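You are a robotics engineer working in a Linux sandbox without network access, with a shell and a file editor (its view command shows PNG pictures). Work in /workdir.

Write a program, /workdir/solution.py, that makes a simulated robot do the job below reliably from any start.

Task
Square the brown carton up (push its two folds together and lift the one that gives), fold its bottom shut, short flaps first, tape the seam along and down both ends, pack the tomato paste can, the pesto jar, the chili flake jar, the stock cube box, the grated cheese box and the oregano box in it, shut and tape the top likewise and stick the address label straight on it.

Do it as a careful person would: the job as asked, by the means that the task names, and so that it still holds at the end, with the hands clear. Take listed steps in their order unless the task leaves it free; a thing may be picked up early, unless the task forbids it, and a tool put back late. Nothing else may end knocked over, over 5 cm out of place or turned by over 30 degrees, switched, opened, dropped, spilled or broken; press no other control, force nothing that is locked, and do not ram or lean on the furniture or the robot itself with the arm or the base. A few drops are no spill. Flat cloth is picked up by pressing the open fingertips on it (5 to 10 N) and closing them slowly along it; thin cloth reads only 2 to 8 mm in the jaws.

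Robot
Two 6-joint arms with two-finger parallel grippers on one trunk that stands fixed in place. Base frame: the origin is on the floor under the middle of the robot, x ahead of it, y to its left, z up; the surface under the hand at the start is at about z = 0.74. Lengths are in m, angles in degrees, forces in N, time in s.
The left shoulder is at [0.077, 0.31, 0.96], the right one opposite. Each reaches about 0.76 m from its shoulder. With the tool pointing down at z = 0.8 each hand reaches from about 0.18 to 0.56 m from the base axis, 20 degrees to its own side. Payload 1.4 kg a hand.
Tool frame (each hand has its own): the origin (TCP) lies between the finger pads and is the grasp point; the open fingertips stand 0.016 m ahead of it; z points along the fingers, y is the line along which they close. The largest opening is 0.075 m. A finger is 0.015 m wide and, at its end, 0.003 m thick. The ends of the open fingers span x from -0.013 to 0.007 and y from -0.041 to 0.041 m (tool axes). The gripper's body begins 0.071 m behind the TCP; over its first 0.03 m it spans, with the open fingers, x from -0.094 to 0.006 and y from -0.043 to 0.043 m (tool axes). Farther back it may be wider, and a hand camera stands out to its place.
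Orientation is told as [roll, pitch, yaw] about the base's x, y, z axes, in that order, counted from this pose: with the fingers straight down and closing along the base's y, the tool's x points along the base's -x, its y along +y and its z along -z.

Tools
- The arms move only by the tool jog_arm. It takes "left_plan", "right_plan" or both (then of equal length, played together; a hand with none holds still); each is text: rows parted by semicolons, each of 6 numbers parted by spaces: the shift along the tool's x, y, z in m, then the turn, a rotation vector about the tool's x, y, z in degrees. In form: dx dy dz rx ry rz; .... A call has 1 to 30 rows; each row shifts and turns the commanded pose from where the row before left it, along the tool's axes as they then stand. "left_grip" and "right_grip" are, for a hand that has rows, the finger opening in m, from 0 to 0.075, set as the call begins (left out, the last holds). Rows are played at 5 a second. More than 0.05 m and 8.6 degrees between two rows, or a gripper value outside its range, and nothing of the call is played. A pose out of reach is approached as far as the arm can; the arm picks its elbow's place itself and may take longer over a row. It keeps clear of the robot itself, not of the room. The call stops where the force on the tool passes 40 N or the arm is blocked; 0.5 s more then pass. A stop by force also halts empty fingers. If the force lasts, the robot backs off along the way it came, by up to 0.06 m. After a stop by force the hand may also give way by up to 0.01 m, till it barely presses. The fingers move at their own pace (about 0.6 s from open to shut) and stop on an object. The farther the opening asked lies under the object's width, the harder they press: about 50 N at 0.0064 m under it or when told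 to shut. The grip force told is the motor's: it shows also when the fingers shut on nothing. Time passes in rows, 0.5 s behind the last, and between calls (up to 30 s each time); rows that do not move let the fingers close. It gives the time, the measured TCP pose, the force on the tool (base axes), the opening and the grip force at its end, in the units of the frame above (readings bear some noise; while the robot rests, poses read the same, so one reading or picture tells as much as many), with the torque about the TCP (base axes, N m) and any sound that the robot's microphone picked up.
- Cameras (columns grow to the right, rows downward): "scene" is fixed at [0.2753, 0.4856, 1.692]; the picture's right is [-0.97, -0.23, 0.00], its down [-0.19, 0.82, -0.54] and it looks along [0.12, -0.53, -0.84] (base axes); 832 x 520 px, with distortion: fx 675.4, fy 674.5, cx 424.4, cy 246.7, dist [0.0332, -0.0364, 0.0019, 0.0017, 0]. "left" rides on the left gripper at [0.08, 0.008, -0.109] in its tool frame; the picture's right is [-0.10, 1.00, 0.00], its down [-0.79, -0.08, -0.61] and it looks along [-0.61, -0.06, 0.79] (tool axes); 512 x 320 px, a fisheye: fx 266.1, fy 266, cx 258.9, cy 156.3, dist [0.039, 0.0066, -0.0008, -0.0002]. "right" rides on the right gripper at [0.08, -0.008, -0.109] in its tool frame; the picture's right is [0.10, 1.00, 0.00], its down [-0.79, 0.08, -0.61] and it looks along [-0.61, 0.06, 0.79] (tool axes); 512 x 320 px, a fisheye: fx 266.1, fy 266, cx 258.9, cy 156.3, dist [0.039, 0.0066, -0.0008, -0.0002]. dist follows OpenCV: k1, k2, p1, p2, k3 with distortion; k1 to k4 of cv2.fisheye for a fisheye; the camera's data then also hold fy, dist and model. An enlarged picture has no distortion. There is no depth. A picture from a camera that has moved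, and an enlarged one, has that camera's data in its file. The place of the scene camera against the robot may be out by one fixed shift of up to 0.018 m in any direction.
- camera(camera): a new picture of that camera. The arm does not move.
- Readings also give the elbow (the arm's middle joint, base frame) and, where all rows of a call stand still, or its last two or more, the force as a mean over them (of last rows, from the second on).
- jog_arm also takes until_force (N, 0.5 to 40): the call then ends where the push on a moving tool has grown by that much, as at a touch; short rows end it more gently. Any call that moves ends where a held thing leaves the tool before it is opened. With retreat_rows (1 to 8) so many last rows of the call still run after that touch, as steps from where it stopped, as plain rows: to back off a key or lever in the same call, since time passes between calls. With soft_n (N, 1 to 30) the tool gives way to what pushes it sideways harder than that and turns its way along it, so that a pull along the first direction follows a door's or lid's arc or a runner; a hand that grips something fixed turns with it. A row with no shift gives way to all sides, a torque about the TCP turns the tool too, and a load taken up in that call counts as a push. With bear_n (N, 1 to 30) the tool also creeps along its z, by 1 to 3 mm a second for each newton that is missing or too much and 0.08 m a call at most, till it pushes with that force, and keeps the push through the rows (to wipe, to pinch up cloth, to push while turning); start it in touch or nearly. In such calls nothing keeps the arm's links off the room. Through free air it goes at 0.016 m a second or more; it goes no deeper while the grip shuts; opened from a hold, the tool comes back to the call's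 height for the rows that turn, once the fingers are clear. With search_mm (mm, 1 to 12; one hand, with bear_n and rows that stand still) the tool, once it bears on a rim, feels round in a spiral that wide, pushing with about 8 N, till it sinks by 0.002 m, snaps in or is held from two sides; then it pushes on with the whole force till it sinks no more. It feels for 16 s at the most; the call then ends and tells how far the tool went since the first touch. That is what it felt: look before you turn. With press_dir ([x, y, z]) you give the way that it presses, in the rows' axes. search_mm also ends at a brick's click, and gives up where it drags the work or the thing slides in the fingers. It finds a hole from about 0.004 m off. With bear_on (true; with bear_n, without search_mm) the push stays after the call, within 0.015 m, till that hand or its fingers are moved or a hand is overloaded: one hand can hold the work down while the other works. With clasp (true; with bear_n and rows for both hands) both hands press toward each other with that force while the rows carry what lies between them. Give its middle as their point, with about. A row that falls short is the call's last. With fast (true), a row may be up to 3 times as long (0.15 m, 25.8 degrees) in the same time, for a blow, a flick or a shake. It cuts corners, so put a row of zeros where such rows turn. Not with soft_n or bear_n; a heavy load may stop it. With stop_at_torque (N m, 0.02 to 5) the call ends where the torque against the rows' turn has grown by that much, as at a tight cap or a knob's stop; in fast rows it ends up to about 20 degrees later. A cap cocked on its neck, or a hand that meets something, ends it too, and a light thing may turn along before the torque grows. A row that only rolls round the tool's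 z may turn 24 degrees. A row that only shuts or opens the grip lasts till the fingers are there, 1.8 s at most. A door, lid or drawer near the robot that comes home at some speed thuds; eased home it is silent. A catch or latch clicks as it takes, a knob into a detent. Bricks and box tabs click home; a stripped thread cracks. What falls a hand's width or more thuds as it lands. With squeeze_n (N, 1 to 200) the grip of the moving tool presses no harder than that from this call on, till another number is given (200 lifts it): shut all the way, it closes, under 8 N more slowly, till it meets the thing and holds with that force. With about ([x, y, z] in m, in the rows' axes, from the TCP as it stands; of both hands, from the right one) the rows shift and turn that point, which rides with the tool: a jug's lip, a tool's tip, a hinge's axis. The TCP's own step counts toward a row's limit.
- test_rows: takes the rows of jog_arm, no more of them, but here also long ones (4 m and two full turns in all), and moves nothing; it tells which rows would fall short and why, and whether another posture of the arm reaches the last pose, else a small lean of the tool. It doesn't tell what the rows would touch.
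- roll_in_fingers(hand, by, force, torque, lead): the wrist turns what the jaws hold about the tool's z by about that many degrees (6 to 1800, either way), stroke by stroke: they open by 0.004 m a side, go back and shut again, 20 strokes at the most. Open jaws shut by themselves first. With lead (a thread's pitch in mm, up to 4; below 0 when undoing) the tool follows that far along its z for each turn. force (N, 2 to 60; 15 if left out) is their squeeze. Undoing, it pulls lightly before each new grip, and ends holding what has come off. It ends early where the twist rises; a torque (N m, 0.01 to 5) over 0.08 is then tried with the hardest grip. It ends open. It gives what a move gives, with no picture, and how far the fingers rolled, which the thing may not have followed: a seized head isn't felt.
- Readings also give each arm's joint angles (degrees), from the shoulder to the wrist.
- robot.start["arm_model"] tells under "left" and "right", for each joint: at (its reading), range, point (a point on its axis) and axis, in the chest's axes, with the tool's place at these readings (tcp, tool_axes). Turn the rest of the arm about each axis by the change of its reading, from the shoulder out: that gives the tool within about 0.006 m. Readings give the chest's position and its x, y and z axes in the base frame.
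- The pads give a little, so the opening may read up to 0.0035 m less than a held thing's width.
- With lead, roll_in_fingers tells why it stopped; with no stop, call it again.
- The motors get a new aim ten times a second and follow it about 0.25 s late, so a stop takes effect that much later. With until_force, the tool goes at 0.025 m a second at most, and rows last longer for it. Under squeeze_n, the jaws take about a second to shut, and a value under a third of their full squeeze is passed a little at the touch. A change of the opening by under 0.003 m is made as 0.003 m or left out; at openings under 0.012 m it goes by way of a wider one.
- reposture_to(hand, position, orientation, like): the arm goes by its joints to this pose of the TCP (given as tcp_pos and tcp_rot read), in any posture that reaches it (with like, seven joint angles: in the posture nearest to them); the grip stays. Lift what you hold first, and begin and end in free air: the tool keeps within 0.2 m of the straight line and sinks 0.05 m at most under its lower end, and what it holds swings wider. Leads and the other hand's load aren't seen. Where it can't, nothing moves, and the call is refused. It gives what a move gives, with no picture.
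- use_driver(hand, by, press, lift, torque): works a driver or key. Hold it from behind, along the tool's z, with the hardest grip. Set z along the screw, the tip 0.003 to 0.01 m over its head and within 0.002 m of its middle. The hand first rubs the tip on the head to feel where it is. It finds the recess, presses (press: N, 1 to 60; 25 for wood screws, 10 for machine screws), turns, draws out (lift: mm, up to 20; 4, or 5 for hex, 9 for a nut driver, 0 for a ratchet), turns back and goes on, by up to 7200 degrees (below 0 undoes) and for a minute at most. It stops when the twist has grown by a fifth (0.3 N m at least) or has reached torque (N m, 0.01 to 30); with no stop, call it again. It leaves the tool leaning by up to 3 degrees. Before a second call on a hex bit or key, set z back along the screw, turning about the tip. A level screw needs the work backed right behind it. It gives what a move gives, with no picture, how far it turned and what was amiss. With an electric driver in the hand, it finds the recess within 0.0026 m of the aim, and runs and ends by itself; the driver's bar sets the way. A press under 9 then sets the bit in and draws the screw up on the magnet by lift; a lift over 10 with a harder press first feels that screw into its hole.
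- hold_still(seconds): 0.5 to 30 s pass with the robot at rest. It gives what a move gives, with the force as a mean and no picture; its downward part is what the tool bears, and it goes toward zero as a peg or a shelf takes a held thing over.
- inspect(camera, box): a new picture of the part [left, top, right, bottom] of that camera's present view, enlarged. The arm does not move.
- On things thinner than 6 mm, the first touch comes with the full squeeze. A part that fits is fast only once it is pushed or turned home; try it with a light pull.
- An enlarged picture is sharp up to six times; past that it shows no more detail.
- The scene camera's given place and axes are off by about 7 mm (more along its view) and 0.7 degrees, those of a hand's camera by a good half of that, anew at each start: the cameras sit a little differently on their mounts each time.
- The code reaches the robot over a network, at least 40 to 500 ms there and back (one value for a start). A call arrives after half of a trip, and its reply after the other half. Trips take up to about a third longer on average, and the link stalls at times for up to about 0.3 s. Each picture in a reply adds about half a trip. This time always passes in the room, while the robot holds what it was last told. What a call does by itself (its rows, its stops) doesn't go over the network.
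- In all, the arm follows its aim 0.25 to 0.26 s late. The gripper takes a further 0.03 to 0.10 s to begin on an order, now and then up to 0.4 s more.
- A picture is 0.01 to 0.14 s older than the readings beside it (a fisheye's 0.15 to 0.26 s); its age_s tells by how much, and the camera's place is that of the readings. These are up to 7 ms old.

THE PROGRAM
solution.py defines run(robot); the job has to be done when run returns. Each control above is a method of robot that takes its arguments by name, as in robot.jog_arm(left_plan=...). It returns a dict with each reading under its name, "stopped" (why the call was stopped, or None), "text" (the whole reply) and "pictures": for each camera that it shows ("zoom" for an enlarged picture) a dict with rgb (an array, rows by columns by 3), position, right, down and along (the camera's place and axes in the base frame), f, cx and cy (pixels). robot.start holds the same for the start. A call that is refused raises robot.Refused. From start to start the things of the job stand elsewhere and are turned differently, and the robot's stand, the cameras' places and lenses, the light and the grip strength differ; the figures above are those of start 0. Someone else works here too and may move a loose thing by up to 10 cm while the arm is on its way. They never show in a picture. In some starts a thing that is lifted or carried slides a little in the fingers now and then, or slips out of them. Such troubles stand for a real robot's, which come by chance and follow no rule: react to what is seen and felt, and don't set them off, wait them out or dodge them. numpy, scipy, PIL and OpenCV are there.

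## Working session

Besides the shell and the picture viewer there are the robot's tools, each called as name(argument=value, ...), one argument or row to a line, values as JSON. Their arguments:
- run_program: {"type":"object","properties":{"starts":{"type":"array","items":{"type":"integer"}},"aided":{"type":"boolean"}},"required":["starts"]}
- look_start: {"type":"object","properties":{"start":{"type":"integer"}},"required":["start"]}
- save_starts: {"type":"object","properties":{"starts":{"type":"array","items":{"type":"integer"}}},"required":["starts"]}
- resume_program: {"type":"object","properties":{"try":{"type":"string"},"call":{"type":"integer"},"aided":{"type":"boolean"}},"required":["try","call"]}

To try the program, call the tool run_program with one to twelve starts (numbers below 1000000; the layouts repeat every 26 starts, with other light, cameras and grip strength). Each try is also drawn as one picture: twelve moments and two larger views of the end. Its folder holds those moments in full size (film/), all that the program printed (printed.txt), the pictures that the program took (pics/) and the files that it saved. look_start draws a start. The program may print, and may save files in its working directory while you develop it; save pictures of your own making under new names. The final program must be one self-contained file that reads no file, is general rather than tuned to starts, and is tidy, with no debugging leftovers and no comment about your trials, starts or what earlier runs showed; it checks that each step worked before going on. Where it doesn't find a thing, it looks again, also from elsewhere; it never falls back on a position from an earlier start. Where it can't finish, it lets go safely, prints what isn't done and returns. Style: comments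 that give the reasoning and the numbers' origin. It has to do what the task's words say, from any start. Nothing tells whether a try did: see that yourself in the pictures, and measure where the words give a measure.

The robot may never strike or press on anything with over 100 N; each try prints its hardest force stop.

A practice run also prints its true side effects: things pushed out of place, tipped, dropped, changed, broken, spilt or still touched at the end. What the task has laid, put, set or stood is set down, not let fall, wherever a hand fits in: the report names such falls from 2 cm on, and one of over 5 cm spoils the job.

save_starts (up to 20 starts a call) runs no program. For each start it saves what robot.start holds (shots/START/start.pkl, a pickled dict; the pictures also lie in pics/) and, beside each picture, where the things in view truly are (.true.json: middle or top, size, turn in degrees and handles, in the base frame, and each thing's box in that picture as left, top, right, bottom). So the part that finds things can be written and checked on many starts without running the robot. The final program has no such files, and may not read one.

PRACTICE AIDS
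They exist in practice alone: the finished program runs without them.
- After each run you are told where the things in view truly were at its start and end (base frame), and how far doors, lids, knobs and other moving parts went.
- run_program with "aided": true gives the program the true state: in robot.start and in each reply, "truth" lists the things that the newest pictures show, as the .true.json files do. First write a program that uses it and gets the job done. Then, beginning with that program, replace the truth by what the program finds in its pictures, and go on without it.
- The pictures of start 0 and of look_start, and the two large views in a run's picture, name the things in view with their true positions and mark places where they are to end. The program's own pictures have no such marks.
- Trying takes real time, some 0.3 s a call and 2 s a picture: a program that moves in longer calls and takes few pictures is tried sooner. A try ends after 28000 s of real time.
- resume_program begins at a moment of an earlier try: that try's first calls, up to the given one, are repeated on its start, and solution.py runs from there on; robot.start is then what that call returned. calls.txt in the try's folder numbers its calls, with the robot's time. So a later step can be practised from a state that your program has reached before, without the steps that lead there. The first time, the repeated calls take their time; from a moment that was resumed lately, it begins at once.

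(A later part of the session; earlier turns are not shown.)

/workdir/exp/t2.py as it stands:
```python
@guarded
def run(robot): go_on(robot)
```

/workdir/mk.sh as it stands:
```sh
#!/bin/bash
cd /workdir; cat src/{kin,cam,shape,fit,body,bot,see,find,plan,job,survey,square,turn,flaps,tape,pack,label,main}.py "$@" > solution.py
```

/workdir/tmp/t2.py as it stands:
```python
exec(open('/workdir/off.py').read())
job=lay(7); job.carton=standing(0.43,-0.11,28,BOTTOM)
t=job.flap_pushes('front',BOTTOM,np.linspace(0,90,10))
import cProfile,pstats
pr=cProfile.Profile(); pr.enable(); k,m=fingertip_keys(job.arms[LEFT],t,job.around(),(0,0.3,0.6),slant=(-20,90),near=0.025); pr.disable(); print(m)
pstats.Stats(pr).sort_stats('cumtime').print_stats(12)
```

```bash
cd /workdir && cat src/pack.py src/plan.py; cat an.py
```

```text
# Size (mm; no width: round), the colour of the top, and the slot in the carton: mm along and across from
# its middle, turn of the thing and lean of the hand (degrees), and the grip's shift along the thing (mm).
# Between the upright flaps the hand has only 10 mm to spare; this order and these slots are what leaves
# it most room, by a search over the models of hand, carton and goods.
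GOODS = {'stock cube box': ((66, 42, 30), YELLOW, (-70, -32, 13, 35, 18)),
         'grated cheese box': ((60, 45, 58), BLUE, (-73, 30, -4, 35, 15)),
         'tomato paste can': ((53, 0, 62), METAL, (69, -42, -33, -20, 0)),
         'pesto jar': ((54, 0, 66), GREEN, (46, 30, 18, -12, 0)),
         'oregano box': ((56, 36, 50), WHITE, (4, -28, 3, 7, -4)),
         'chili flake jar': ((42, 0, 70), ORANGE, (-12, 27, -3, 6, 0))}
FLOOR = TABLE + 2 * BOARD


def half_of(name):
    return np.array(GOODS[name][0]) / 2000


def tops_of(name, foot):
    """What to look for.  The can's lid only mirrors the room, so it is known by its red side."""
    (length, width, height), colour = 2 * half_of(name), GOODS[name][1]
    return [part(0, 0, foot + height, length, width, colour)] + [part(0, 0, foot + 0.01, length, 0, RED)] * (colour == METAL)


def over_board(job, points):
    """How far inside the outline of the goods' board the points lie; negative outside."""
    T, half = job.things['goods board']
    return -distances(np.column_stack([np.atleast_2d(points)[:, :3], np.zeros(len(np.atleast_2d(points)))]), [(T, half + Z)])


def standing(job, name, T):
    """The thing upright at the place of T, on the board or beside it."""
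    foot = TABLE if 'goods board' in job.things and over_board(job, T[:3, 3]) < 0 else BOARD_TOP
    return shifted(T, (foot + half_of(name)[2] - T[2, 3]) * Z), half_of(name)


def find_goods(job, views, low, high):
    """The goods that are not yet packed; the pale ones last, when the others' places are ruled out."""
    taken = []
    for name in sorted(set(GOODS) - set(job.packed), key=lambda n: (GOODS[n][1] == WHITE, GOODS[n][1] == METAL, n)):
        parts = tops_of(name, BOARD_TOP)
        T = job.seek(LEFT, name, views, parts, low, high, range(0, 180, 10) if half_of(name)[1] else (0,), taken, 0.27, 0.002)
        job.things[name] = standing(job, name, refine(views, parts[:1], T)[0])
        taken.append(job.things[name])


def look_at_goods(job):
    """Find them anew, up to 0.12 m from where they were."""
    places = np.array([job.things[name][0][:2, 3] for name in GOODS if name not in job.packed])
    low, high = places.min(0) - 0.12, places.max(0) + 0.12
    find_goods(job, job.look(LEFT, area(low, high, TABLE + 0.05), 3, (0, -0.2, -1)), low, high)


def glance(views, name, solid, reach):
    """The thing's pose if the views show it within `reach` of where it is thought to be, or else None."""
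    T, half = solid
    parts = tops_of(name, T[2, 3] - half[2])
    score, found = find(views, parts, T[:2, 3] - reach, T[:2, 3] + reach, yaw_of(T) + np.arange(-10, 11, 5) * bool(half[1]))
    trace('glance', None, name, score, found[:3, 3] - T[:3, 3])  #D
    return shifted(found, T[2, 3] * Z) if score > 0.25 else None


def grip_on(solid, azimuth, lean, offset=0.0):
    T, half = solid
    R = rot(Z, azimuth)
    return pose(T[:3, 3] + (half[2] - 0.005) * Z + offset * R[:, 0], R @ rot(Y, lean) @ np.diag([1.0, -1.0, -1.0]))


def slot(carton, name, change=(0, 0, 0, 0)):
    """The thing in its slot, and the tool's pose on it."""
    along, across, yaw, lean, offset = GOODS[name][2]
    Q, half = rot(Z, carton.place[2] + 90), half_of(name)
    yaw += carton.place[2] + 90 + change[2]
    solid = pose(vec(*carton.place[:2], FLOOR + half[2]) + Q @ vec(along / 1000 + change[0], across / 1000 + change[1], 0), rot(Z, yaw)), half
    return solid, grip_on(solid, yaw, lean + change[3], offset / 1000)


def width_in(solid, T):
    """What the jaws of a tool at T close on."""
    F, half = solid
    return 2 * half[0] if half[1] == 0 else 2 * np.abs(T[:3, 1] @ F[:3, :3]) @ half


def best_grip(job, name, solid, grips):
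    """Cost and pose of the grip that has most room for the open fingers and for the joints; over 1 is too tight."""
    arm, solids = job.arms[LEFT], TRUNK + job.others(name, 'goods board') + job.carton.panels
    best = (np.inf, None)
    for cost, T in sorted(((strain(arm, T) + strain(arm, shifted(T, 0.02 * Z)), T) for T in grips), key=first):
        if cost < best[0]:
            best = min(best, (cost + crowding(arm_balls(LEFT, T, min(OPEN, width_in(solid, T) + 0.022)), solids), T), key=first)
    return best


def grips_on(solid, leans, offset=0.0, every=180):
    return [grip_on(solid, yaw_of(solid[0]) + a, lean, offset) for a in range(0, 360, every if solid[1][1] else 15) for lean in leans]


def take(job, name, T):
    """Grip a thing with the tool at T and lift it, unless a last look shows that it has been moved."""
    bot, arm, solid = job.bot, job.arms[LEFT], job.things[name]
    width = width_in(solid, T)
    gap = min(OPEN, width + 0.022)
    down = way_up(arm, T, gap, None, job.everything(), 0.866 - T[2, 3])[::-1]
    job.travel({LEFT: down[0]}, {LEFT: gap}, rest=2)
    if glance([bot.picture(LEFT)], name, solid, 0.007) is None:
        raise Trouble('the %s is no longer where it was' % name)
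    bot.move({LEFT: down[:-2]})
    bot.steer({LEFT: [Key(F) for F in down[-2:]]})
    bot.move({LEFT: [arm.goal]}, {LEFT: 0.0}, rest=5, squeeze_n=20)
    trace('note', job, 'grip', 1000 * (arm.gap - width), 1000 * arm.miss())  #D
    if not arm.holds(width):
        bot.move({LEFT: [arm.goal]}, {LEFT: gap}, rest=4)
        bot.move({LEFT: down[::-1]})
        raise Trouble('the fingers did not close on the %s' % name)
    arm.load, arm.weight = carried(skin(solid), inv(T)), (1.0, apply(inv(T), solid[0][:3, 3]))
    job.taken = name, T
    bot.move({LEFT: way_up(arm, T, width, arm.load, job.around(name, 'goods board') + job.carton.panels, 0.09)[1:]})


def put(job, name, solid, T, solids, rise, over=None):
    """Lower the held thing by `rise` between the solids, let go and come up again; `over` is a check before that."""
    bot, arm, width = job.bot, job.arms[LEFT], width_in(solid, T)
    down = way_up(arm, T, width, arm.load, solids, rise)[::-1]
    up = way_up(arm, T, width + 0.007, None, solids + [solid], rise)
    bot.travel({LEFT: down[0]}, job.around(name) + job.carton.panels, rest=2)
    if over and not over():
        return False
    bot.move({LEFT: down[:-4]})
    bot.steer({LEFT: [Key(F) for F in down[-5:]]})
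    if not arm.holds(width):
        raise Trouble('the %s has left the fingers' % name)
    trace('note', job, 'put', 1000 * (arm.gap - width), 1000 * arm.miss())  #D
    arm.load = arm.weight = job.taken = None
    bot.move({LEFT: [arm.goal]}, {LEFT: width + 0.007}, rest=3)
    bot.move({LEFT: up[1:]})
    return True


def restage(job, name, wanted):
    """Set a thing down where, and turned so that, the hand can take it with one of the wanted grips."""
    solid, others = job.things[name], job.others(name, 'goods board') + job.carton.panels
    cost, T = best_grip(job, name, solid, grips_on(solid, range(0, 46, 5), every=90))
    best, middle = (np.inf,), solid[0][:3, 3]
    for x, y in sorted(itertools.product(job.table_edge + np.arange(0.05, 0.31, 0.025), np.arange(0.0, 0.56, 0.025)),
                       key=lambda spot: math.dist(spot, middle[:2])):
        for turn in (0, -30, 30, -60, 60, -90, 90):
            there = standing(job, name, pose((x, y, 0), rot(Z, turn) @ solid[0][:3, :3]))
            inside = over_board(job, skin(there))
            if (inside.min() > -0.004 or inside.max() < -0.01) and clearance(skin(there), others) > 0.025:
                F = there[0] @ inv(solid[0]) @ T
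                total = best_grip(job, name, there, [F])[0]
                if total < best[0]:
                    best = min(best, (total + best_grip(job, name, there, wanted(there))[0], there, F), key=first)
        if best[0] < 0.3:
            break
    trace('note', job, 'restage', name, cost, best[0])  #D
    if max(cost, best[0]) > 2:
        raise Trouble('the hand finds no room to take the %s' % name)
    take(job, name, T)
    put(job, name, *best[1:], job.around(name, 'goods board') + job.carton.panels, 0.07)
    job.things[name] = best[1]


def pack_next(job, carton):
    """Pack the next of the goods.  The carton has to stand where the left hand reaches all slots still empty."""
    bot, arm = job.bot, job.arms[LEFT]
    name, *later = [name for name in GOODS if name not in job.packed]
    yield min(arm.margin(shifted(slot(carton, other)[1], h * Z)) for other in (name, *later) for h in (0, 0.045)) / 5
    yield

    def inside():
        """All that the hand meets in the carton: walls, top flaps and the goods packed so far."""
        return (TRUNK + [panel for i, panel in enumerate(job.carton.panels) if i % 3 != 1]
                + [(job.carton.T @ F, half_of(other)) for other, F in job.packed.items()])

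    def cost(change):
        there, T = slot(carton, name, change)
        return (crowding(arm_balls(LEFT, T, width_in(there, T) + 0.006, carried(skin(there), inv(T))), inside()) + strain(arm, T)
                + sum(crowding(skin(there), [slot(carton, other)[0]]) for other in later))

    def wanted(solid):
        return grips_on(solid, [GOODS[name][2][3] + change[3]], GOODS[name][2][4] / 1000)

    def still_there():
        views = [bot.picture(LEFT)]
        _, share, seen = fit_carton(views, job.carton, 0.01, 1.0)
        trace('over', job, views, share, seen)  #D
        return share > 0.6 and np.linalg.norm(seen.middle - job.carton.middle) < 0.006 and abs(seen.place[2] - job.carton.place[2]) < 3

    change = least(cost, (0.004, 0.004, 5, 4))
    job.park(RIGHT)
    if best_grip(job, name, job.things[name], wanted(job.things[name]))[0] > 1.0:
        restage(job, name, wanted)
    take(job, name, best_grip(job, name, job.things[name], wanted(job.things[name]))[1])
    if not put(job, name, *slot(job.carton, name, change), inside(), 0.2, still_there):
        job.look_at_carton()
        put(job, name, *slot(job.carton, name, change), inside(), 0.2)
    there = slot(job.carton, name, change)[0]
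    del job.things[name]
    seen = glance(job.look(LEFT, skin(there)[2::3, :3], distance=0.3), name, there, 0.02)
    job.packed[name] = inv(job.carton.T) @ (there[0] if seen is None else seen)


def pack(job, liked):
    if job.arms[LEFT].load is not None:
        name, T = job.taken
        put(job, name, job.things[name], T, job.around(name, 'goods board') + job.carton.panels, 0.07)
    if not job.goods_seen:
        look_at_goods(job)
    job.goods_seen = False
    job.do(pack_next, liked)
    job.goods_seen = True


class Touch:
    """One moment of a fingertip's push: where, which way, the force, and how the things stand then."""

    def __init__(self, point, push, force, boxes, turn=np.eye(3)):
        self.point, self.push, self.force = np.asarray(point, float), unit(push), np.asarray(force, float)
        self.boxes, self.turn, self.avoid = boxes, turn, None


TIP_CORNERS = vec([0.007, 0.003, 0.016], [0.007, -0.003, 0.016], [-0.005, 0.003, 0.016], [-0.005, -0.003, 0.016])
# The corners of the rail plate, the back of the motor and the camera.
OUTERMOST = np.array([(x, y, -0.067, 0.013) for x in (-0.083, -0.005) for y in (-0.03, 0.03)] + [PALM[34], PALM[-1]])


def key_at(point, R, at, force=NO_FORCE, firm=NO_FORCE):
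    return Key(pose(point - R @ at, R), force, at, firm)


def fingertip_keys(arm, touches, obstacles, follow=(0.0,), slant=(0, 90), near=0.012, firm=NO_FORCE):
    """Keys for the shut fingertips along the touches, and how good they are (1 is ample, under 0 fails).

    The hand may turn by a share (one of `follow`) of what the touched thing turns.  Of all orientations
    the one is taken that keeps farthest from joint limits, obstacles and the rest of the touched thing.
    """
    probes = [touches[i] for i in sorted(set(np.rint(np.linspace(0, len(touches) - 1, 6)).astype(int)))]
    turns = {(t, share): from_rotvec(share * rotvec(t.turn)) for t in touches for share in follow}

    def keys(R, share, some):
        frames = [turns[t, share] @ R for t in some]
        at = TIP_CORNERS[np.argmax(TIP_CORNERS @ sum(F.T @ t.push for F, t in zip(frames, some)))]
        return [key_at(t.point, F, at, t.force, firm) for F, t in zip(frames, some)]

    def posture(T, touch):
        angle = np.degrees(np.arccos(np.minimum(T[..., :3, 2] @ touch.push, 1)))
        return np.min([joint_margin(inverse(arm.hand, T)) / 14, 1 + (angle - slant[0]) / 10, 1 + (slant[1] - angle) / 20], 0)

    def fit(balls, touch):
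        """The hand has to fit in a cone that stands on the contact, with a fifth of the distance to spare."""
        away = np.linalg.norm(balls[:, :3] - touch.point, axis=1)
        spare = np.where(away > near, distances(balls, touch.boxes) / np.minimum(away + 1e-9, 0.1) / 0.2, 2)
        return np.minimum(spare, (distances(balls, obstacles) - 0.004) / 0.02)

    def merit(R, share, floor):
        worst = 2.0
        for key, touch in zip(keys(R, share, probes), probes):
            balls = arm.balls(key.T, 0.0)
            worst = min(worst, posture(key.T, touch), fit(balls[len(LINKS):], touch).min(),
                        clearance(balls[:len(LINKS)], touch.boxes + obstacles) / 0.03,
                        2.0 if touch.avoid is None else (apart(balls, touch.avoid) - 0.012) / 0.02)
            if worst <= floor:
                return worst
            worst = min(worst, arm.margin(key) / 10)
        return worst

    # All orientations are first sifted at once by the joints and by the hand's outermost points.
    pool = ORIENTATIONS[ORIENTATIONS[:, :, 2] @ probes[len(probes) // 2].push > 0.1]
    shares = np.arange(len(pool)) % len(follow)
    bound = np.full(len(pool), 2.0)
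    for touch in probes:
        live = np.nonzero(bound > -0.5)[0]
        R = np.array([turns[touch, share] for share in follow])[shares[live]] @ pool[live]
        T = poses(touch.point - R @ TIP, R)
        bound[live] = np.minimum(bound[live], posture(T, touch))
        T, live = T[bound[live] > -0.5], live[bound[live] > -0.5]
        places = (OUTERMOST[:, :3] @ T[:, :3, :3].transpose(0, 2, 1) + T[:, None, :3, 3]).reshape(-1, 3)
        balls = np.column_stack([places, np.tile(OUTERMOST[:, 3], len(live))])
        bound[live] = np.minimum(bound[live], fit(balls, touch).reshape(-1, len(OUTERMOST)).min(1))
    best = (-1.0, pool[0], follow[0])
    for i in np.argsort(-bound)[:400]:
        if bound[i] > best[0]:
            best = max(best, (merit(pool[i], follow[shares[i]], best[0]), pool[i], follow[shares[i]]), key=first)
    rng = np.random.default_rng(0)
    for spread in np.linspace(9, 1.5, 70 if best[0] > -0.6 else 0):
        R = from_rotvec(rng.normal(size=3) * spread) @ best[1]
        best = max(best, (merit(R, best[2], best[0]), R, best[2]), key=first)
    return keys(*best[1:], touches), best[0]


def eased(key, shift=NO_FORCE):
    """The key without its force, and shifted."""
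    return Key(shifted(key.T, shift), NO_FORCE, key.at)


def crowding(balls, solids):
    """Grows steeply as the balls near any of the solids: by 1 for each that they touch."""
    return np.exp(-np.maximum(gaps(balls, solids).min(1), -0.03) / 0.006).sum()


def strain(arm, T):
    """Likewise for the joint limits."""
    return 2 * math.exp(-max(arm.margin(T), -30) / 4)


def least(cost, limits):
    """The step within the limits (either way) that costs least."""
    limits = np.asarray(limits, float)
    return limits * minimize(lambda u: math.log(cost(u * limits) + 0.01 * (1 + u @ u)), np.zeros(len(limits)), method='L-BFGS-B',
                             bounds=[(-1, 1)] * len(limits), options={'maxiter': 8, 'eps': 0.02}).x


def way_up(arm, T, gap, load, solids, rise):
    """Poses from T upward, 0.02 m apart, each swerving and turning a little to where there is most room."""
    way = [T]
    while way[-1][2, 3] < T[2, 3] + rise:
        def step(x):
            return pose(way[-1][:3, 3] + (x[0], x[1], 0.02), from_rotvec(x[2:]) @ way[-1][:3, :3])

        way.append(step(least(lambda x: crowding(arm_balls(arm.hand, step(x), gap, load), solids) + strain(arm, step(x)),
                              (0.01, 0.01, 6, 6, 6))))
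    return way
#!/usr/bin/env python3
# anomalies of the newest run (or the one named), one block a start
import sys,glob,re,os
runs=sorted(glob.glob('/workdir/runs/*'),key=lambda f:int(os.path.basename(f).split('_')[0]))
tag=sys.argv[1] if len(sys.argv)>1 and sys.argv[1]!='-' else os.path.basename(runs[-1]).split('_')[0]
limit=int(sys.argv[2]) if len(sys.argv)>2 else 7
for d in sorted((r for r in runs if os.path.basename(r).startswith(tag)),key=lambda f:int(f.split('start')[1])):
    if not os.path.exists(d+'/out.txt'): print(d,'no log'); continue
    st=0; out=[]; end=''; n='0'; looks=0; skew=''; t=''
    for l in open(d+'/out.txt',errors='replace'):
        l=l.strip(); m=re.search(r'== (\d+) .*call (\d+) t (\d+)',l)
        k=re.search(r'(?:^|[\]>])(\d+) \w',l); n=k.group(1) if k else n
        for s in re.findall(r'<(\d+ (?!snap)[^>]*)>',l): out.append('s%d <%s>'%(st,s))
        l=re.sub(r'\[[^\]]*\]|<[^>]*>','',l)
        if m: st=int(m.group(1))+1; n=m.group(2); t=m.group(3)
        if 'label seen' in l: skew='skew '+l.split()[-1]
        if 'TRUE' in l: out.append('s%d '%st+l.replace('90,90,90,90','T'))
        elif re.search('Backing off|FAILED|GAVE|  ! ',l): out.append('s%d @%s '%(st,n)+l.replace('Backing off: ','').replace('the ','')[:230 if 'FAILED' in l else 80])
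        if l.endswith('END'): end='END'
    s=int(d.split('start')[1]); print('#%d L%d %s t%s %s'%(s,s%26,end or 'stopped s%d'%st,t,skew))
    seen=[]
    for o in out:
        key=re.sub(r'[-\d.]+','',o[3:])+o[:3]
        if seen and seen[-1][0]==key: seen[-1][2]+=1
        else: seen.append([key,o,1])
    for _,o,c in seen[:limit]: print('  ',o[:240],'x%d'%c if c>1 else '')
    if len(seen)>limit: print('   ...',len(seen)-limit,'more; last:',seen[-1][1][:160])
```

```bash
cd /workdir && ./mk.sh exp/dev2.py exp/t2.py; ./an.py 096 9 | sed -n '/#56/,/#58/p'; grep -n "" runs/096_start56/out.txt | sed -n '/== 10/,/== 14/p' | cut -c1-260 | head -50
```

```text
#56 L4 stopped s14 t1149 
   s1 76 LOOK93 108,94 k0 514,-26,10 sh2 0,-0,3,3/1,-1,-1,0 | TRUE k0 513,-30,10 sh2 0,0,0,-0/1,-1,-1,0 t0 
   s8 @272 no free way for left hand to  
   s8 283 LOOK28 -77,-48 k2 468,-100,21 sh89 T/1,-0,-1,2 | TRUE k2 513,-82,21 sh89 T/1,0,1,0 t0 x3
   s8 @289 carton does not stand in any way that was foreseen 
   s11 @411 stopped in row 7 (left hand): held thing left tool; commanded pose is now measur 
   s11 425 LOOK80 46 k3 376,49,-0 sh89 T/-1,-3,1,1 | TRUE k3 373,45,-0 sh89 T/1,-1,0,1 t0 x2
   s11 @427 tomato paste can has left fingers 
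   s14 @523 stopped in row 9 (left hand): held thing left tool; commanded pose is now measur 
   s14 537 LOOK84 66 k3 376,48,-0 sh89 T/-1,-3,11,1 | TRUE k3 373,45,-0 sh89 T/1,-1,0,1 t0 x2
   ... 4 more; last: s14 @608 GAVE UP pack chili flake jar
#57 L5 stopped s11 t1030 
   s6 @220 no free way for right hand to  
   s6 234 LOOK56 13,10 k1 480,-110,33 sh87 T/-2,2,0,-0 | TRUE k1 477,-115,33 sh88 53,90,53,89/-2,2,0,-0 t0 
   s6 @261 no free way for right hand to  
   s8 420 LOOK51 4,-18 k3 322,-70,-6 sh88 T/13,3,2,0 | TRUE k3 322,-73,-6 sh88 T/1,1,1,-0 t0 
   s9 446 LOOK57 10 k3 317,-74,-7 sh90 T/3,0,1,1 | TRUE k3 322,-73,-7 sh88 T/1,0,1,-0 t0 
   s10 474 LOOK55 7 k3 320,-73,-7 sh88 T/10,-2,5,3 | TRUE k3 322,-73,-7 sh88 T/1,-2,1,-0 t0 x3
   s11 503 LOOK60 12 k3 317,-73,-7 sh88 T/12,-2,2,2 | TRUE k3 322,-73,-7 sh88 T/1,-2,1,-0 t0 x3
   s11 @507 left hand out of reach, approached as far as arm can 
   s11 520 LOOK63 17 k3 318,-72,-8 sh90 T/18,-0,5,0 | TRUE k3 322,-73,-7 sh88 T/1,-0,1,-0 t0 x3
   ... 9 more; last: s11 @592 GAVE UP pack tomato paste can
#58 L6 stopped s18 t1590 
75:[glance grate 68 d1,-3]== 10 pack the grated cheese box: call 404 t 896 cpu 188
76:404 pack_next (0.374,0.0459,0.157) 2
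77:[glance tomat 37 d1,1]411 grip -0.5 (0.224,0.709,-1.78)
78:   STOP 412 stopped in row 7 (left hand): the held thing left the tool; the comman
79:     l 10 rows; aims -9,54,63,55,62,95 -9,53,64,54,61,95 -9,51,64,55,61,95 read -9,52,0,64,55,61,95 tcp 583,262,876 F 2,0,2 from -8,67,49,63,64,97
80:Backing off: stopped in row 7 (left hand): the held thing left the tool; the commanded pose is now the measured one
81:425 LOOK80 46 k3 376,49,-0 sh89 90,90,90,90/-1,-3,1,1 | TRUE k3 373,45,-0 sh89 90,90,90,90/1,-1,0,1 t0
82:427 LOOK90 124 k3 376,50,-0 sh90 90,90,90,90/-2,-3,3,1 | TRUE k3 373,45,-0 sh89 90,90,90,90/1,-1,0,1 t0
83:Backing off: the tomato paste can has left the fingers
84:445 LOOK75 79 k3 374,47,0 sh89 90,90,90,90/-1,-1,1,2 
85:[chili 62 e1,4][pesto 64 e-1,6][tomato 44 e-2,4][oregano 75 e1,3]453 pack_next (0.374,0.0465,0.111) 2
86:[glance tomat 35 d1,1]461 grip -0.5 (-2.36,-0.365,-1.23)
87:[over 73 d-1,1,0]470 put -0.5 (-2.58,-1.29,-1.01)
88:[glance tomat 37 d2,4]== 11 pack the tomato paste can: call 474 t 1046 cpu 210
89:474 pack_next (0.374,0.0465,0.111) 2
90:[glance pesto 69 d0,-4]482 grip -0.8 (-0.522,-1.44,0.538)
91:[over 80 d2,-3,1]491 put -0.8 (-0.0839,-1.89,-1.48)
92:[glance pesto 49 d1,1]== 12 pack the pesto jar: call 495 t 1096 cpu 219
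93:495 pack_next (0.374,0.0465,0.111) 2
94:[glance orega 77 d0,0]503 grip -1 (-1.35,-0.0464,-0.488)
95:[over 77 d0,0,-1]512 put -0.7 (0.927,-1.34,5.51)
96:[glance orega 66 d1,-1]== 13 pack the oregano box: call 516 t 1149 cpu 231
97:516 pack_next (0.374,0.0465,0.111) 2
98:[glance chili 68 d-2,0]523 grip -1.7 (-2.65,-1.06,-2.35)
99:   STOP 524 stopped in row 9 (left hand): the held thing left the tool; the comman
100:     l 9 rows; aims 5,21,99,55,89,20 5,20,98,57,89,20 5,19,97,58,89,20 read 5,19,0,98,58,89,20 tcp 390,251,911 F 0,0,1 from 6,29,107,40,90,21
101:Backing off: stopped in row 9 (left hand): the held thing left the tool; the commanded pose is now the measured one
102:537 LOOK84 66 k3 376,48,-0 sh89 90,90,90,90/-1,-3,11,1 | TRUE k3 373,45,-0 sh89 90,90,90,90/1,-1,0,1 t0
103:539 LOOK90 124 k3 376,49,-0 sh89 90,90,90,90/-2,-4,3,1 | TRUE k3 373,45,-0 sh89 90,90,90,90/1,-1,0,1 t0
104:Backing off: the chili flake jar has left the fingers
105:557 LOOK78 87 k3 375,47,0 sh89 90,90,90,90/-0,-0,1,1 
106:[chili 20 e-11,23][chili 18 e-5,23][chili 13 e-5,23][chili 11 e5,13]Backing off: the chili flake jar is not to be seen
107:581 LOOK79 77 k3 375,46,-0 sh89 90,90,90,90/-0,-0,1,1 
108:[chili 34 e1,21]587 pack_next (0.375,0.0461,-0.305) 2
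109:[glance chili 2 d-2,-4]Backing off: the chili flake jar is no longer where it was
110:602 LOOK77 86 k3 375,46,0 sh89 90,90,90,90/-1,-0,1,2 
111:[chili 27 e2,20]608 pack_next (0.375,0.046,0.0533) 2
112:[glance chili 2 d-6,0]Backing off: the chili flake jar is no longer where it was
113:GAVE UP pack the chili flake jar
```

```bash
cd /workdir && grep -n "" runs/096_start57/out.txt | sed -n '/== 8 /,$p' | cut -c1-230 | head -40; ls runs/096_start57 | grep -v views | grep -v ck_ | grep -v over_
```

```text
70:== 8 stand it on its bottom: call 426 t 865 cpu 134
71:[chili 52 e-1,2][grated 56 e1,3][pesto 62 e-1,2][stock 50 e1,4][tomato 38 e2,2][oregano 65 e-1,1]432 pack_next (0.323,-0.071,-6.41) 1.64
72:[glance stock 39 d0,-6]440 grip -0.2 (0.375,2.57,-0.21)
73:[over 52 d-4,0,2]446 LOOK57 10 k3 317,-74,-7 sh90 90,90,90,90/3,0,1,1 | TRUE k3 322,-73,-7 sh88 90,90,90,90/1,0,1,-0 t0
74:448 LOOK60 28 k3 319,-74,-6 sh88 90,90,90,90/6,1,3,2 
75:450 LOOK64 62 k3 322,-72,-7 sh88 90,90,90,90/8,0,4,0 
76:457 put -0.2 (2.08,0.372,-0.174)
77:[glance stock 29 d-3,-5]== 9 pack the stock cube box: call 461 t 955 cpu 153
78:461 pack_next (0.322,-0.0722,-6.74) 1.63
79:[glance grate 63 d0,0]468 grip -0.6 (1.19,2.09,-1.91)
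80:[over 50 d-10,-2,1]474 LOOK55 7 k3 320,-73,-7 sh88 90,90,90,90/10,-2,5,3 | TRUE k3 322,-73,-7 sh88 90,90,90,90/1,-2,1,-0 t0
81:476 LOOK61 32 k3 319,-73,-7 sh88 90,90,90,90/10,-0,4,2 | TRUE k3 322,-73,-7 sh88 90,90,90,90/1,-0,1,-0 t0
82:478 LOOK65 64 k3 320,-73,-7 sh88 90,90,90,90/10,-0,2,1 | TRUE k3 322,-73,-6 sh88 90,90,90,90/1,1,1,-0 t0
83:485 put -0.6 (0.886,-0.49,-0.0336)
84:[glance grate 50 d3,-3]== 10 pack the grated cheese box: call 489 t 1030 cpu 171
85:489 pack_next (0.32,-0.0728,-6.66) 1.64
86:[glance tomat 41 d-1,1]496 grip -0.5 (1.08,0.83,-1.78)
87:[over 43 d-4,-24,-1]503 LOOK60 12 k3 317,-73,-7 sh88 90,90,90,90/12,-2,2,2 | TRUE k3 322,-73,-7 sh88 90,90,90,90/1,-2,1,-0 t0
88:505 LOOK59 28 k3 321,-72,-6 sh88 90,90,90,90/13,2,4,-0 | TRUE k3 322,-73,-7 sh88 90,90,90,90/1,2,1,-0 t0
89:507 LOOK67 74 k3 322,-71,-6 sh89 90,90,90,90/13,2,2,-0 | TRUE k3 322,-73,-6 sh88 90,90,90,90/1,1,1,-0 t0
90:   ! 509 left hand out of reach, approached as far as the arm can row 12 (row 12: the arm would meet the other arm; short by 0.004 m and 1.0 degrees)
91:Backing off: left hand out of reach, approached as far as the arm can
92:520 LOOK63 17 k3 318,-72,-8 sh90 90,90,90,90/18,-0,5,0 | TRUE k3 322,-73,-7 sh88 90,90,90,90/1,-0,1,-0 t0
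93:522 LOOK65 44 k3 320,-72,-7 sh88 90,90,90,90/15,1,4,1 | TRUE k3 322,-73,-7 sh88 90,90,90,90/1,1,1,-0 t0
94:524 LOOK66 66 k3 321,-72,-7 sh88 90,90,90,90/16,0,2,0 | TRUE k3 322,-73,-6 sh88 90,90,90,90/1,1,1,-0 t0
95:<525 thud>   STOP 525 stopped in row 6 (left hand): the held thing left the tool; the comman
96:     l 15 rows; aims -21,-7,108,59,77,14 -19,-5,109,58,75,22 -17,-3,111,56,74,30 read -18,-4,0,110,57,75,26 tcp 349,330,983 F 0,1,0 from -29,-16,102,64,81,-17
97:Backing off: stopped in row 6 (left hand): the held thing left the tool; the commanded pose is now the measured one
98:536 LOOK56 8 k3 316,-73,-8 sh89 90,90,90,90/17,-1,2,1 | TRUE k3 322,-73,-7 sh88 90,90,90,90/1,-1,1,-0 t0
99:538 LOOK65 46 k3 318,-74,-7 sh88 90,90,90,90/16,0,4,2 | TRUE k3 322,-73,-7 sh88 90,90,90,90/1,0,1,-0 t0
100:540 LOOK62 56 k3 322,-73,-7 sh88 90,90,90,90/15,-1,9,1 | TRUE k3 322,-73,-6 sh88 90,90,90,90/1,1,1,-0 t0
101:Backing off: the tomato paste can has left the fingers
102:557 LOOK59 27 k3 321,-73,-9 sh87 90,90,90,90/18,1,9,-0 | TRUE k3 322,-73,-6 sh88 90,90,90,90/1,1,1,-0 t0
103:560 LOOK61 76 k3 321,-73,-8 sh88 90,90,90,90/22,1,4,1 | TRUE k3 322,-73,-6 sh88 90,90,90,90/1,1,1,-0 t0
104:563 LOOK64 122 k3 322,-72,-7 sh88 90,90,90,90/15,1,3,-0 | TRUE k3 322,-73,-6 sh88 90,90,90,90/1,1,1,-0 t0
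105:[chili 55 e-3,0][pesto 65 e-1,2][tomato 14 e8,22][tomato 15 e-10,-2][tomato 15 e-10,-2][tomato 15 e-10,-2]Backing off: the tomato paste can is not to be seen
106:586 LOOK61 34 k3 320,-73,-8 sh88 90,90,90,90/24,0,4,1 | TRUE k3 322,-73,-6 sh88 90,90,90,90/1,1,1,-0 t0
107:589 LOOK63 86 k3 321,-72,-8 sh88 90,90,90,90/18,0,3,1 | TRUE k3 322,-73,-6 sh88 90,90,90,90/1,1,1,-0 t0
108:592 LOOK65 140 k3 322,-72,-7 sh88 90,90,90,90/15,1,3,-0 | TRUE k3 322,-73,-6 sh88 90,90,90,90/1,1,1,-0 t0
109:[chili 53 e-3,2][pesto 64 e-1,2][tomato 14 e6,24][tomato 13 e-10,-6][tomato 13 e-10,-6][tomato 14 e64,-184]Backing off: the tomato paste can is not to be seen
calls.txt
film
film.png
out.txt
pics
printed.txt
solution.py
```

```bash
cd /workdir && for s in 56 57; do echo "== $s"; cat runs/096_start$s/printed.txt | cut -c1-400 | head -20; done; grep -n "^41[0-3]\|^52[2-5]" runs/096_start56/calls.txt | cut -c1-200; grep -l "held thing left" runs/*/out.txt; grep -c " grip " runs/09[4-6]*/out.txt
```

```text
== 56
== 57
410:410 907.6 s jog_arm
411:411 911.0 s jog_arm
412:412 916.9 s jog_arm
413:413 917.7 s reposture_to
522:522 1159.4 s jog_arm
523:523 1163.0 s jog_arm
524:524 1168.6 s jog_arm
525:525 1169.4 s reposture_to
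runs/096_start56/out.txt
runs/096_start57/out.txt
runs/094_start12/out.txt:0
runs/094_start7/out.txt:0
runs/095_start12/out.txt:6
runs/096_start52/out.txt:6
runs/096_start53/out.txt:0
runs/096_start54/out.txt:8
runs/096_start55/out.txt:8
runs/096_start56/out.txt:8
runs/096_start57/out.txt:3
runs/096_start58/out.txt:6
runs/096_start59/out.txt:9
```

View /workdir/runs/096_start56/film.png

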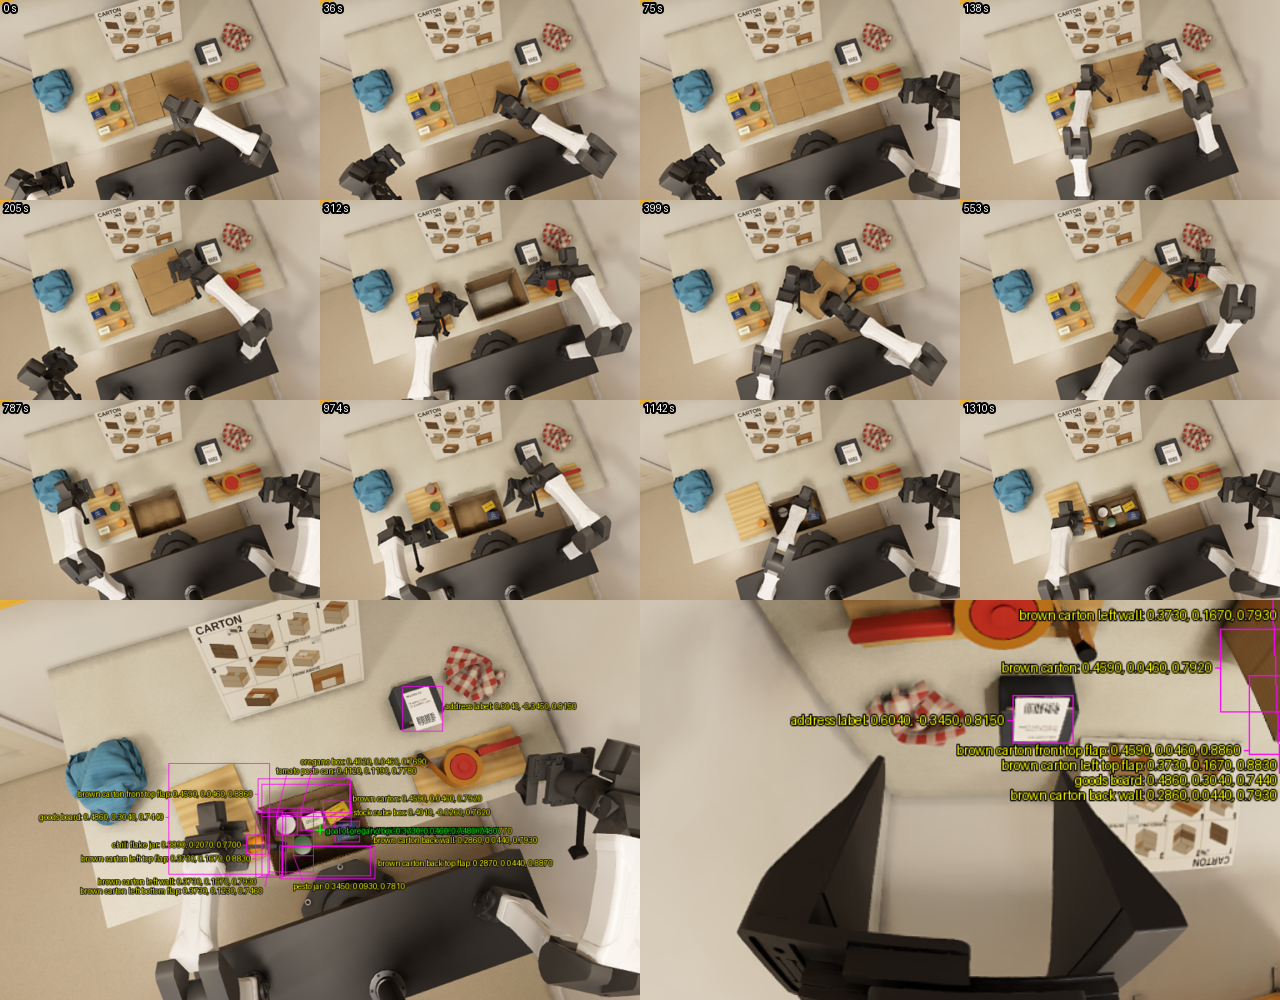

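```bash
cd /workdir && for s in 55 58; do sed -n '/== 18/,$p' runs/096_start$s/out.txt | cut -c1-250 | head -12; done; for s in 52 54; do sed -n '/== 18/,$p' runs/096_start$s/out.txt | cut -c1-200 | head -6; done; cat src/body.py | head -60
```

```text
[tape 73]== 18 put the tape gun back: call 684 t 1400 cpu 198
[label 63 e-1,2]688 stick_label (0.491,-0.123,4.72) 0.95
688 label 38 10
718 LOOK69 42 k3 489,-124,4 sh90 90,90,90,90/90,90,90,90 
722 LOOK77 130 k3 489,-123,4 sh90 90,90,90,90/90,90,90,90 
726 label seen 0.7917405 0
[tape 69]== 18 put the tape gun back: call 737 t 1532 cpu 268
[label 61 e1,0]741 stick_label (0.527,-0.092,17.4) 0.9
741 label 32 20
771 LOOK69 49 k3 525,-94,17 sh90 90,90,90,90/90,90,90,90 
774 LOOK77 138 k3 526,-93,17 sh91 90,90,90,90/90,90,90,90 
778 label seen 0.8690198 0


OPEN = 0.075
TIP = vec(0.001, 0, 0.016)          # middle of the fingertips' end edge, tool frame


def finger_balls():
    """One finger as small balls (x, y outward from its pad, z, radius), measured on enlarged pictures."""
    balls = []
    for z in (0.0145, 0.008, 0.0, -0.008, -0.016, -0.024, -0.032, -0.04, -0.048):
        rear = np.interp(-z, (-0.016, 0.015, 0.03, 0.042), (-0.005, -0.04, -0.06, -0.095))
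        thick = np.interp(-z, (-0.016, 0.045), (0.003, 0.024))
        for x in np.linspace(0.007, rear, int((0.007 - rear) / 0.009) + 2):
            radius = thick * np.interp(x, (rear, 0.007), (0.6, 1)) / 2
            balls.append((np.clip(x, rear + radius, 0.007 - radius), radius, z, radius))
    return np.array(balls)


FINGER = finger_balls()
# Rail plate, motor, the camera's stalk and the camera (tool frame).
PALM = np.array([(x, y, -0.067, 0.013) for x in np.linspace(-0.083, -0.005, 6) for y in np.linspace(-0.03, 0.03, 5)]
                + [(-0.044, 0, z, 0.032) for z in np.arange(-0.1, -0.17, -0.015)]
                + [(x, 0, -0.125, 0.007) for x in np.arange(-0.005, 0.07, 0.01)]
                + [(0.08, 0, -0.115, 0.019)])
# Link number, place in the zero posture (y from the arm's plane) and radius; last the wrist motor's flat end.
LINKS = np.array([(1, 0.08, 0, 1.05, 0.05), (1, 0.08, 0, 1.14, 0.05), (2, 0.08, 0, 1.224, 0.055), (2, 0.14, 0, 1.28, 0.045),
                  (2, 0.2, 0, 1.284, 0.042), (2, 0.26, 0, 1.284, 0.042), (3, 0.325, 0, 1.284, 0.048), (3, 0.36, 0, 1.32, 0.035),
                  (4, 0.399, 0, 1.284, 0.036), (3, 0.399, 0, 1.325, 0.032), (3, 0.399, 0, 1.345, 0.032)]
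                 + [(3, *(rot(Z, a) @ vec(0.021, 0, 0) + (0.399, 0, 1.365)), 0.012) for a in range(0, 360, 45)])


@functools.lru_cache(64)
def hand_balls(gap):
    fingers = [FINGER * [1, s, 1, 1] + [0, s * gap / 2, 0, 0] for s in (-1, 1)]
    return np.vstack(fingers + [PALM])


def arm_balls(hand, T, gap, load=None):
    """The arm with its tool at T as balls in the base frame; load is what it holds, in the tool frame."""
    frames = np.array(link_frames(hand, inverse(hand, T))[0])[LINKS[:, 0].astype(int)]
    places = np.einsum('nij,nj->ni', frames[:, :3, :3], LINKS[:, 1:4] + 0.3 * SIDE[hand] * Y) + frames[:, :3, 3]
    links = np.column_stack([places, LINKS[:, 4]])
    riding = hand_balls(gap) if load is None else np.vstack([hand_balls(gap), load])
    return np.vstack([links, carried(riding, T)])


def box(centre, size, yaw=0.0):
    return pose(centre, rot(Z, yaw)), np.asarray(size, float) / 2


def gaps(balls, solids):
    """Distance of each ball (columns) from each solid (rows); negative where they overlap.

    A solid is (pose, half sizes): a box, or with no second size a cylinder about its z.
    """
    frames, half = np.array([T for T, _ in solids]), np.array([h for _, h in solids])
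    d = np.abs((balls[None, :, :3] - frames[:, None, :3, 3]) @ frames[:, :3, :3])
    turned_ones = half[:, 1] == 0
    d[turned_ones, :, 0] = np.hypot(d[turned_ones, :, 0], d[turned_ones, :, 1])
    d[turned_ones, :, 1] = -1
```

```bash
cd /workdir && for s in 55 58; do echo == $s; sed -n '/== 1[78]/,$p' runs/096_start$s/out.txt | cut -c1-250 | head -14; done; sed -n 60,100p src/body.py; cat src/find.py
```

```text
== 55
== 17 tape the top: call 722 t 1565 cpu 383
[label 62 e2,3]726 stick_label (0.551,-0.0292,25.6) 0.85
726 label 38 30
   STOP 733 stopped in row 1 (right hand): the force on the tool passed its limit 
     r 5 rows; aims 1,37,124,-35,106,76 1,37,124,-35,106,76 read 1,35,0,124,-37,106,77 tcp 575,-295,825 F -4,-1,2 from 1,37,124,-35,106,76
Backing off: stopped in row 1 (right hand): the force on the tool passed its limit at 47 N (the readings are from after the stop); the commanded pose is now the measured one
746 LOOK89 84 k3 551,-30,26 sh90 90,90,90,90/90,90,90,90 
[label 16 e8,58][label 16 e70,-60][label 13 e45,79][label 11 e107,-16]Backing off: the label is not to be seen
768 LOOK73 49 k3 551,-30,25 sh90 90,90,90,90/90,90,90,90 
[label 17 e33,36][label 16 e104,-82][label 13 e79,54][label 13 e122,-18]Backing off: the label is not to be seen
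790 LOOK74 52 k3 550,-30,25 sh90 90,90,90,90/90,90,90,90 
[label 17 e33,37][label 16 e102,-80][label 13 e80,54][label 13 e135,-42]Backing off: the label is not to be seen
812 LOOK86 78 k3 550,-30,26 sh90 90,90,90,90/90,90,90,90 
[label 18 e5,74][label 15 e42,-52][label 13 e57,122][label 12 e113,-9]Backing off: the label is not to be seen
== 58
== 17 tape the top: call 630 t 1590 cpu 254
[label 62 e-1,2]634 stick_label (0.543,-0.0603,17.4) 0.9
634 label 32 20
   STOP 641 stopped in row 1 (right hand): the force on the tool passed its limit 
     r 5 rows; aims -1,31,143,-52,111,91 -1,31,143,-52,111,91 read -1,31,0,143,-55,112,92 tcp 514,-328,832 F -2,0,3 from -1,31,143,-52,111,91
Backing off: stopped in row 1 (right hand): the force on the tool passed its limit at 40 N (the readings are from after the stop); the commanded pose is now the measured one
654 LOOK77 70 k3 544,-60,18 sh89 90,90,90,90/90,90,90,90 
[label 19 e-17,-22][label 19 e47,-47][label 22 e86,80][label 20 e33,-7]Backing off: the label is not to be seen
676 LOOK74 62 k3 543,-60,18 sh89 90,90,90,90/90,90,90,90 
[label 23 e-26,-30][label 22 e41,-46][label 25 e93,76][label 25 e41,-41]Backing off: the label is not to be seen
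698 LOOK82 84 k3 543,-60,17 sh89 90,90,90,90/90,90,90,90 
[label 18 e-17,-40][label 21 e13,-48][label 16 e52,33][label 23 e90,-1]Backing off: the label is not to be seen
720 LOOK71 56 k3 543,-60,17 sh89 90,90,90,90/90,90,90,90 
723 LOOK75 134 k3 544,-60,17 sh90 90,90,90,90/90,90,90,90 
    d[turned_ones, :, 1] = -1
    d -= half[:, None]
    return np.linalg.norm(np.maximum(d, 0), axis=2) + np.minimum(d.max(2), 0) - balls[:, 3]


def distances(balls, solids):
    return gaps(balls, solids).min(0)


def clearance(balls, solids):
    return gaps(balls, solids).min()


def skin(solid):
    """A solid's upright sides as balls without size."""
    T, half = solid
    ring = np.array([rot(Z, a)[:2, 0] for a in range(0, 360, 15)])
    ring = ring * half[0] if half[1] == 0 else ring / np.abs(ring).max(1, keepdims=True) * half[:2]
    return np.array([(*apply(T, (*p, z)), 0.0) for p in ring for z in (-half[2], 0, half[2])])


def carried(balls, T):
    return np.column_stack([apply(T, balls[:, :3]), balls[:, 3]])


def apart(a, b):
    """Least distance between two sets of balls."""
    return (cdist(a[:, :3], b[:, :3]) - a[:, 3:] - b[:, 3]).min()


# The robot's shelf and the posts that its arms stand on, each with the margin that the robot itself keeps.
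SHELF = box((-0.03, 0, 0.829), (0.396, 0.856, 0.078))
POSTS = [(pose((0.06, 0.3 * s, 0.935)), vec(0.072, 0, 0.076)) for s in SIDE.values()]


def body_room(balls):
    """How much nearer to its own body the robot would let an arm come."""
    return min(clearance(balls[2:], [SHELF]), clearance(balls[6:], POSTS), apart(balls[len(LINKS):], balls[:3]))


# Colours as the cameras show them: log red / green, log blue / green and log green, then the spread of each.
RED, WHITE, DARK, WOOD = (1.15, -0.27, 4, 0.35, 0.3, 1), (0.08, -0.1, 5.4, 0.13, 0.15, 0.4), (0.1, -0.05, 4.1, 0.15, 0.15, 0.5), \
    (0.27, -0.47, 5.05, 0.1, 0.18, 0.5)
YELLOW, GREEN, ORANGE, BLUE = (0.15, -1.2, 5.4, 0.15, 0.55, 0.4), (-0.34, -0.55, 4.7, 0.2, 0.25, 0.6), \
    (0.46, -1.15, 5.05, 0.16, 0.4, 0.4), (-0.1, 0.45, 4.3, 0.2, 0.3, 0.9)
METAL = (0.18, -0.2, 5.2, 0.2, 0.25, 0.6)


def likeness(rgb, colour):
    r, g, b = np.moveaxis(np.log(rgb + 8), -1, 0)
    return np.exp(-0.5 * (((np.stack([r - g, b - g, g], -1) - colour[:3]) / colour[3:]) ** 2).sum(-1))


def part(x, y, top, length, width, colour=None):
    """A flat top in its thing's frame; with no width a disc, with no length a mere edge."""
    return (pose((x, y, top)), vec(length, width, 0) / 2), colour


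def evidence(views, grid, height, colour):
    """What the views agree on at that height: edges (their direction as a doubled angle) and that colour."""
    maps, weights = 0.0, 0.0
    for view in views:
        rgb, visible = grid.lay(view, height)
        gx, gy = (cv2.Sobel(np.log(rgb + 8), -1, a, b, scale=0.125) for a, b in ((0, 1), (1, 0)))
        xx, xy, yy = (gx * gx).sum(2), (gx * gy).sum(2), (gy * gy).sum(2)
        strength = xx + yy + 0.05 ** 2
        away = np.linalg.norm(grid.xy - view.T[:2, 3], axis=2) ** 2 + (view.T[2, 3] - height) ** 2
        weight = cv2.erode(visible.astype(np.uint8), None) * (view.T[2, 3] - height) / away ** 2
        maps = maps + weight * np.array([(xx - yy) / strength, 2 * xy / strength, likeness(rgb, colour) if colour else 0 * xx])
        weights = weights + weight
    return (maps / (weights + 1.0)).astype(np.float32)


def find(views, parts, low, high, angles=(0,), taken=(), cell=0.002):
    """Score (edges times colour, 1 at best) and pose of a thing whose origin lies between low and high."""
    size = max(np.linalg.norm(T[:2, 3]) + np.linalg.norm(half) for (T, half), _ in parts) + 2 * cell
    grid, n = Grid(np.subtract(low, size), np.add(high, size), cell), int(size / cell)
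    maps = [evidence(views, grid, T[2, 3], colour) for (T, _), colour in parts]
    allowed = np.all((grid.xy >= low) & (grid.xy <= high), -1)
    if taken:
        spots = np.column_stack([grid.xy.reshape(-1, 2), np.tile([TABLE + 0.01, 0], (allowed.size, 1))])
        allowed &= distances(spots, taken).reshape(allowed.shape) > 0.012
    best = (-np.inf, None)
    for angle in angles:
        score = 0.0
        for ((T, half), colour), layers in zip(parts, maps):
            points, out = ring(half, cell / 2)
            cells = np.rint((points + T[:3, 3]) @ rot(Z, angle)[:2].T / cell).astype(int) + n
            doubled = 2 * (np.arctan2(out[:, 1], out[:, 0]) + math.radians(angle))
            kernels = np.zeros((3, 2 * n + 1, 2 * n + 1), np.float32)
            for kernel, values in zip(kernels, (np.cos(doubled), np.sin(doubled))):
                np.add.at(kernel, tuple(cells.T), values / len(cells))
            cv2.fillConvexPoly(kernels[2], cv2.convexHull(cells[:, ::-1].astype(np.int32)), 1)
            kernels[2] /= kernels[2].sum()
            cosines, sines, filled = (cv2.filter2D(m, -1, k) for m, k in zip(layers, kernels))
            score = score + (cosines + sines) * (np.sqrt(np.abs(filled)) if colour else 1) / len(parts)
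        i = np.unravel_index(np.argmax(np.where(allowed, score, -np.inf)), allowed.shape)
        best = max(best, (score[i], pose((*grid.xy[i], 0), rot(Z, angle))), key=first)
    return best


def refine(views, parts, T):
    """The pose fitted to the tops' edges (its z is how much higher they lie), and the share of edges found."""
    def moved(x):
        return pose(T[:3, 3] + x[:3], rot(Z, x[3]) @ T[:3, :3])

    x, hits, counts = fit_outline(views, lambda x: ([(moved(x) @ F, half) for (F, half), _ in parts], [v.T for v in views]),
                               np.zeros(4), (0.004, 0.004, 0.003, 4), (4, 3), any_edge, rims)
    return moved(x), max(hits / counts)
```

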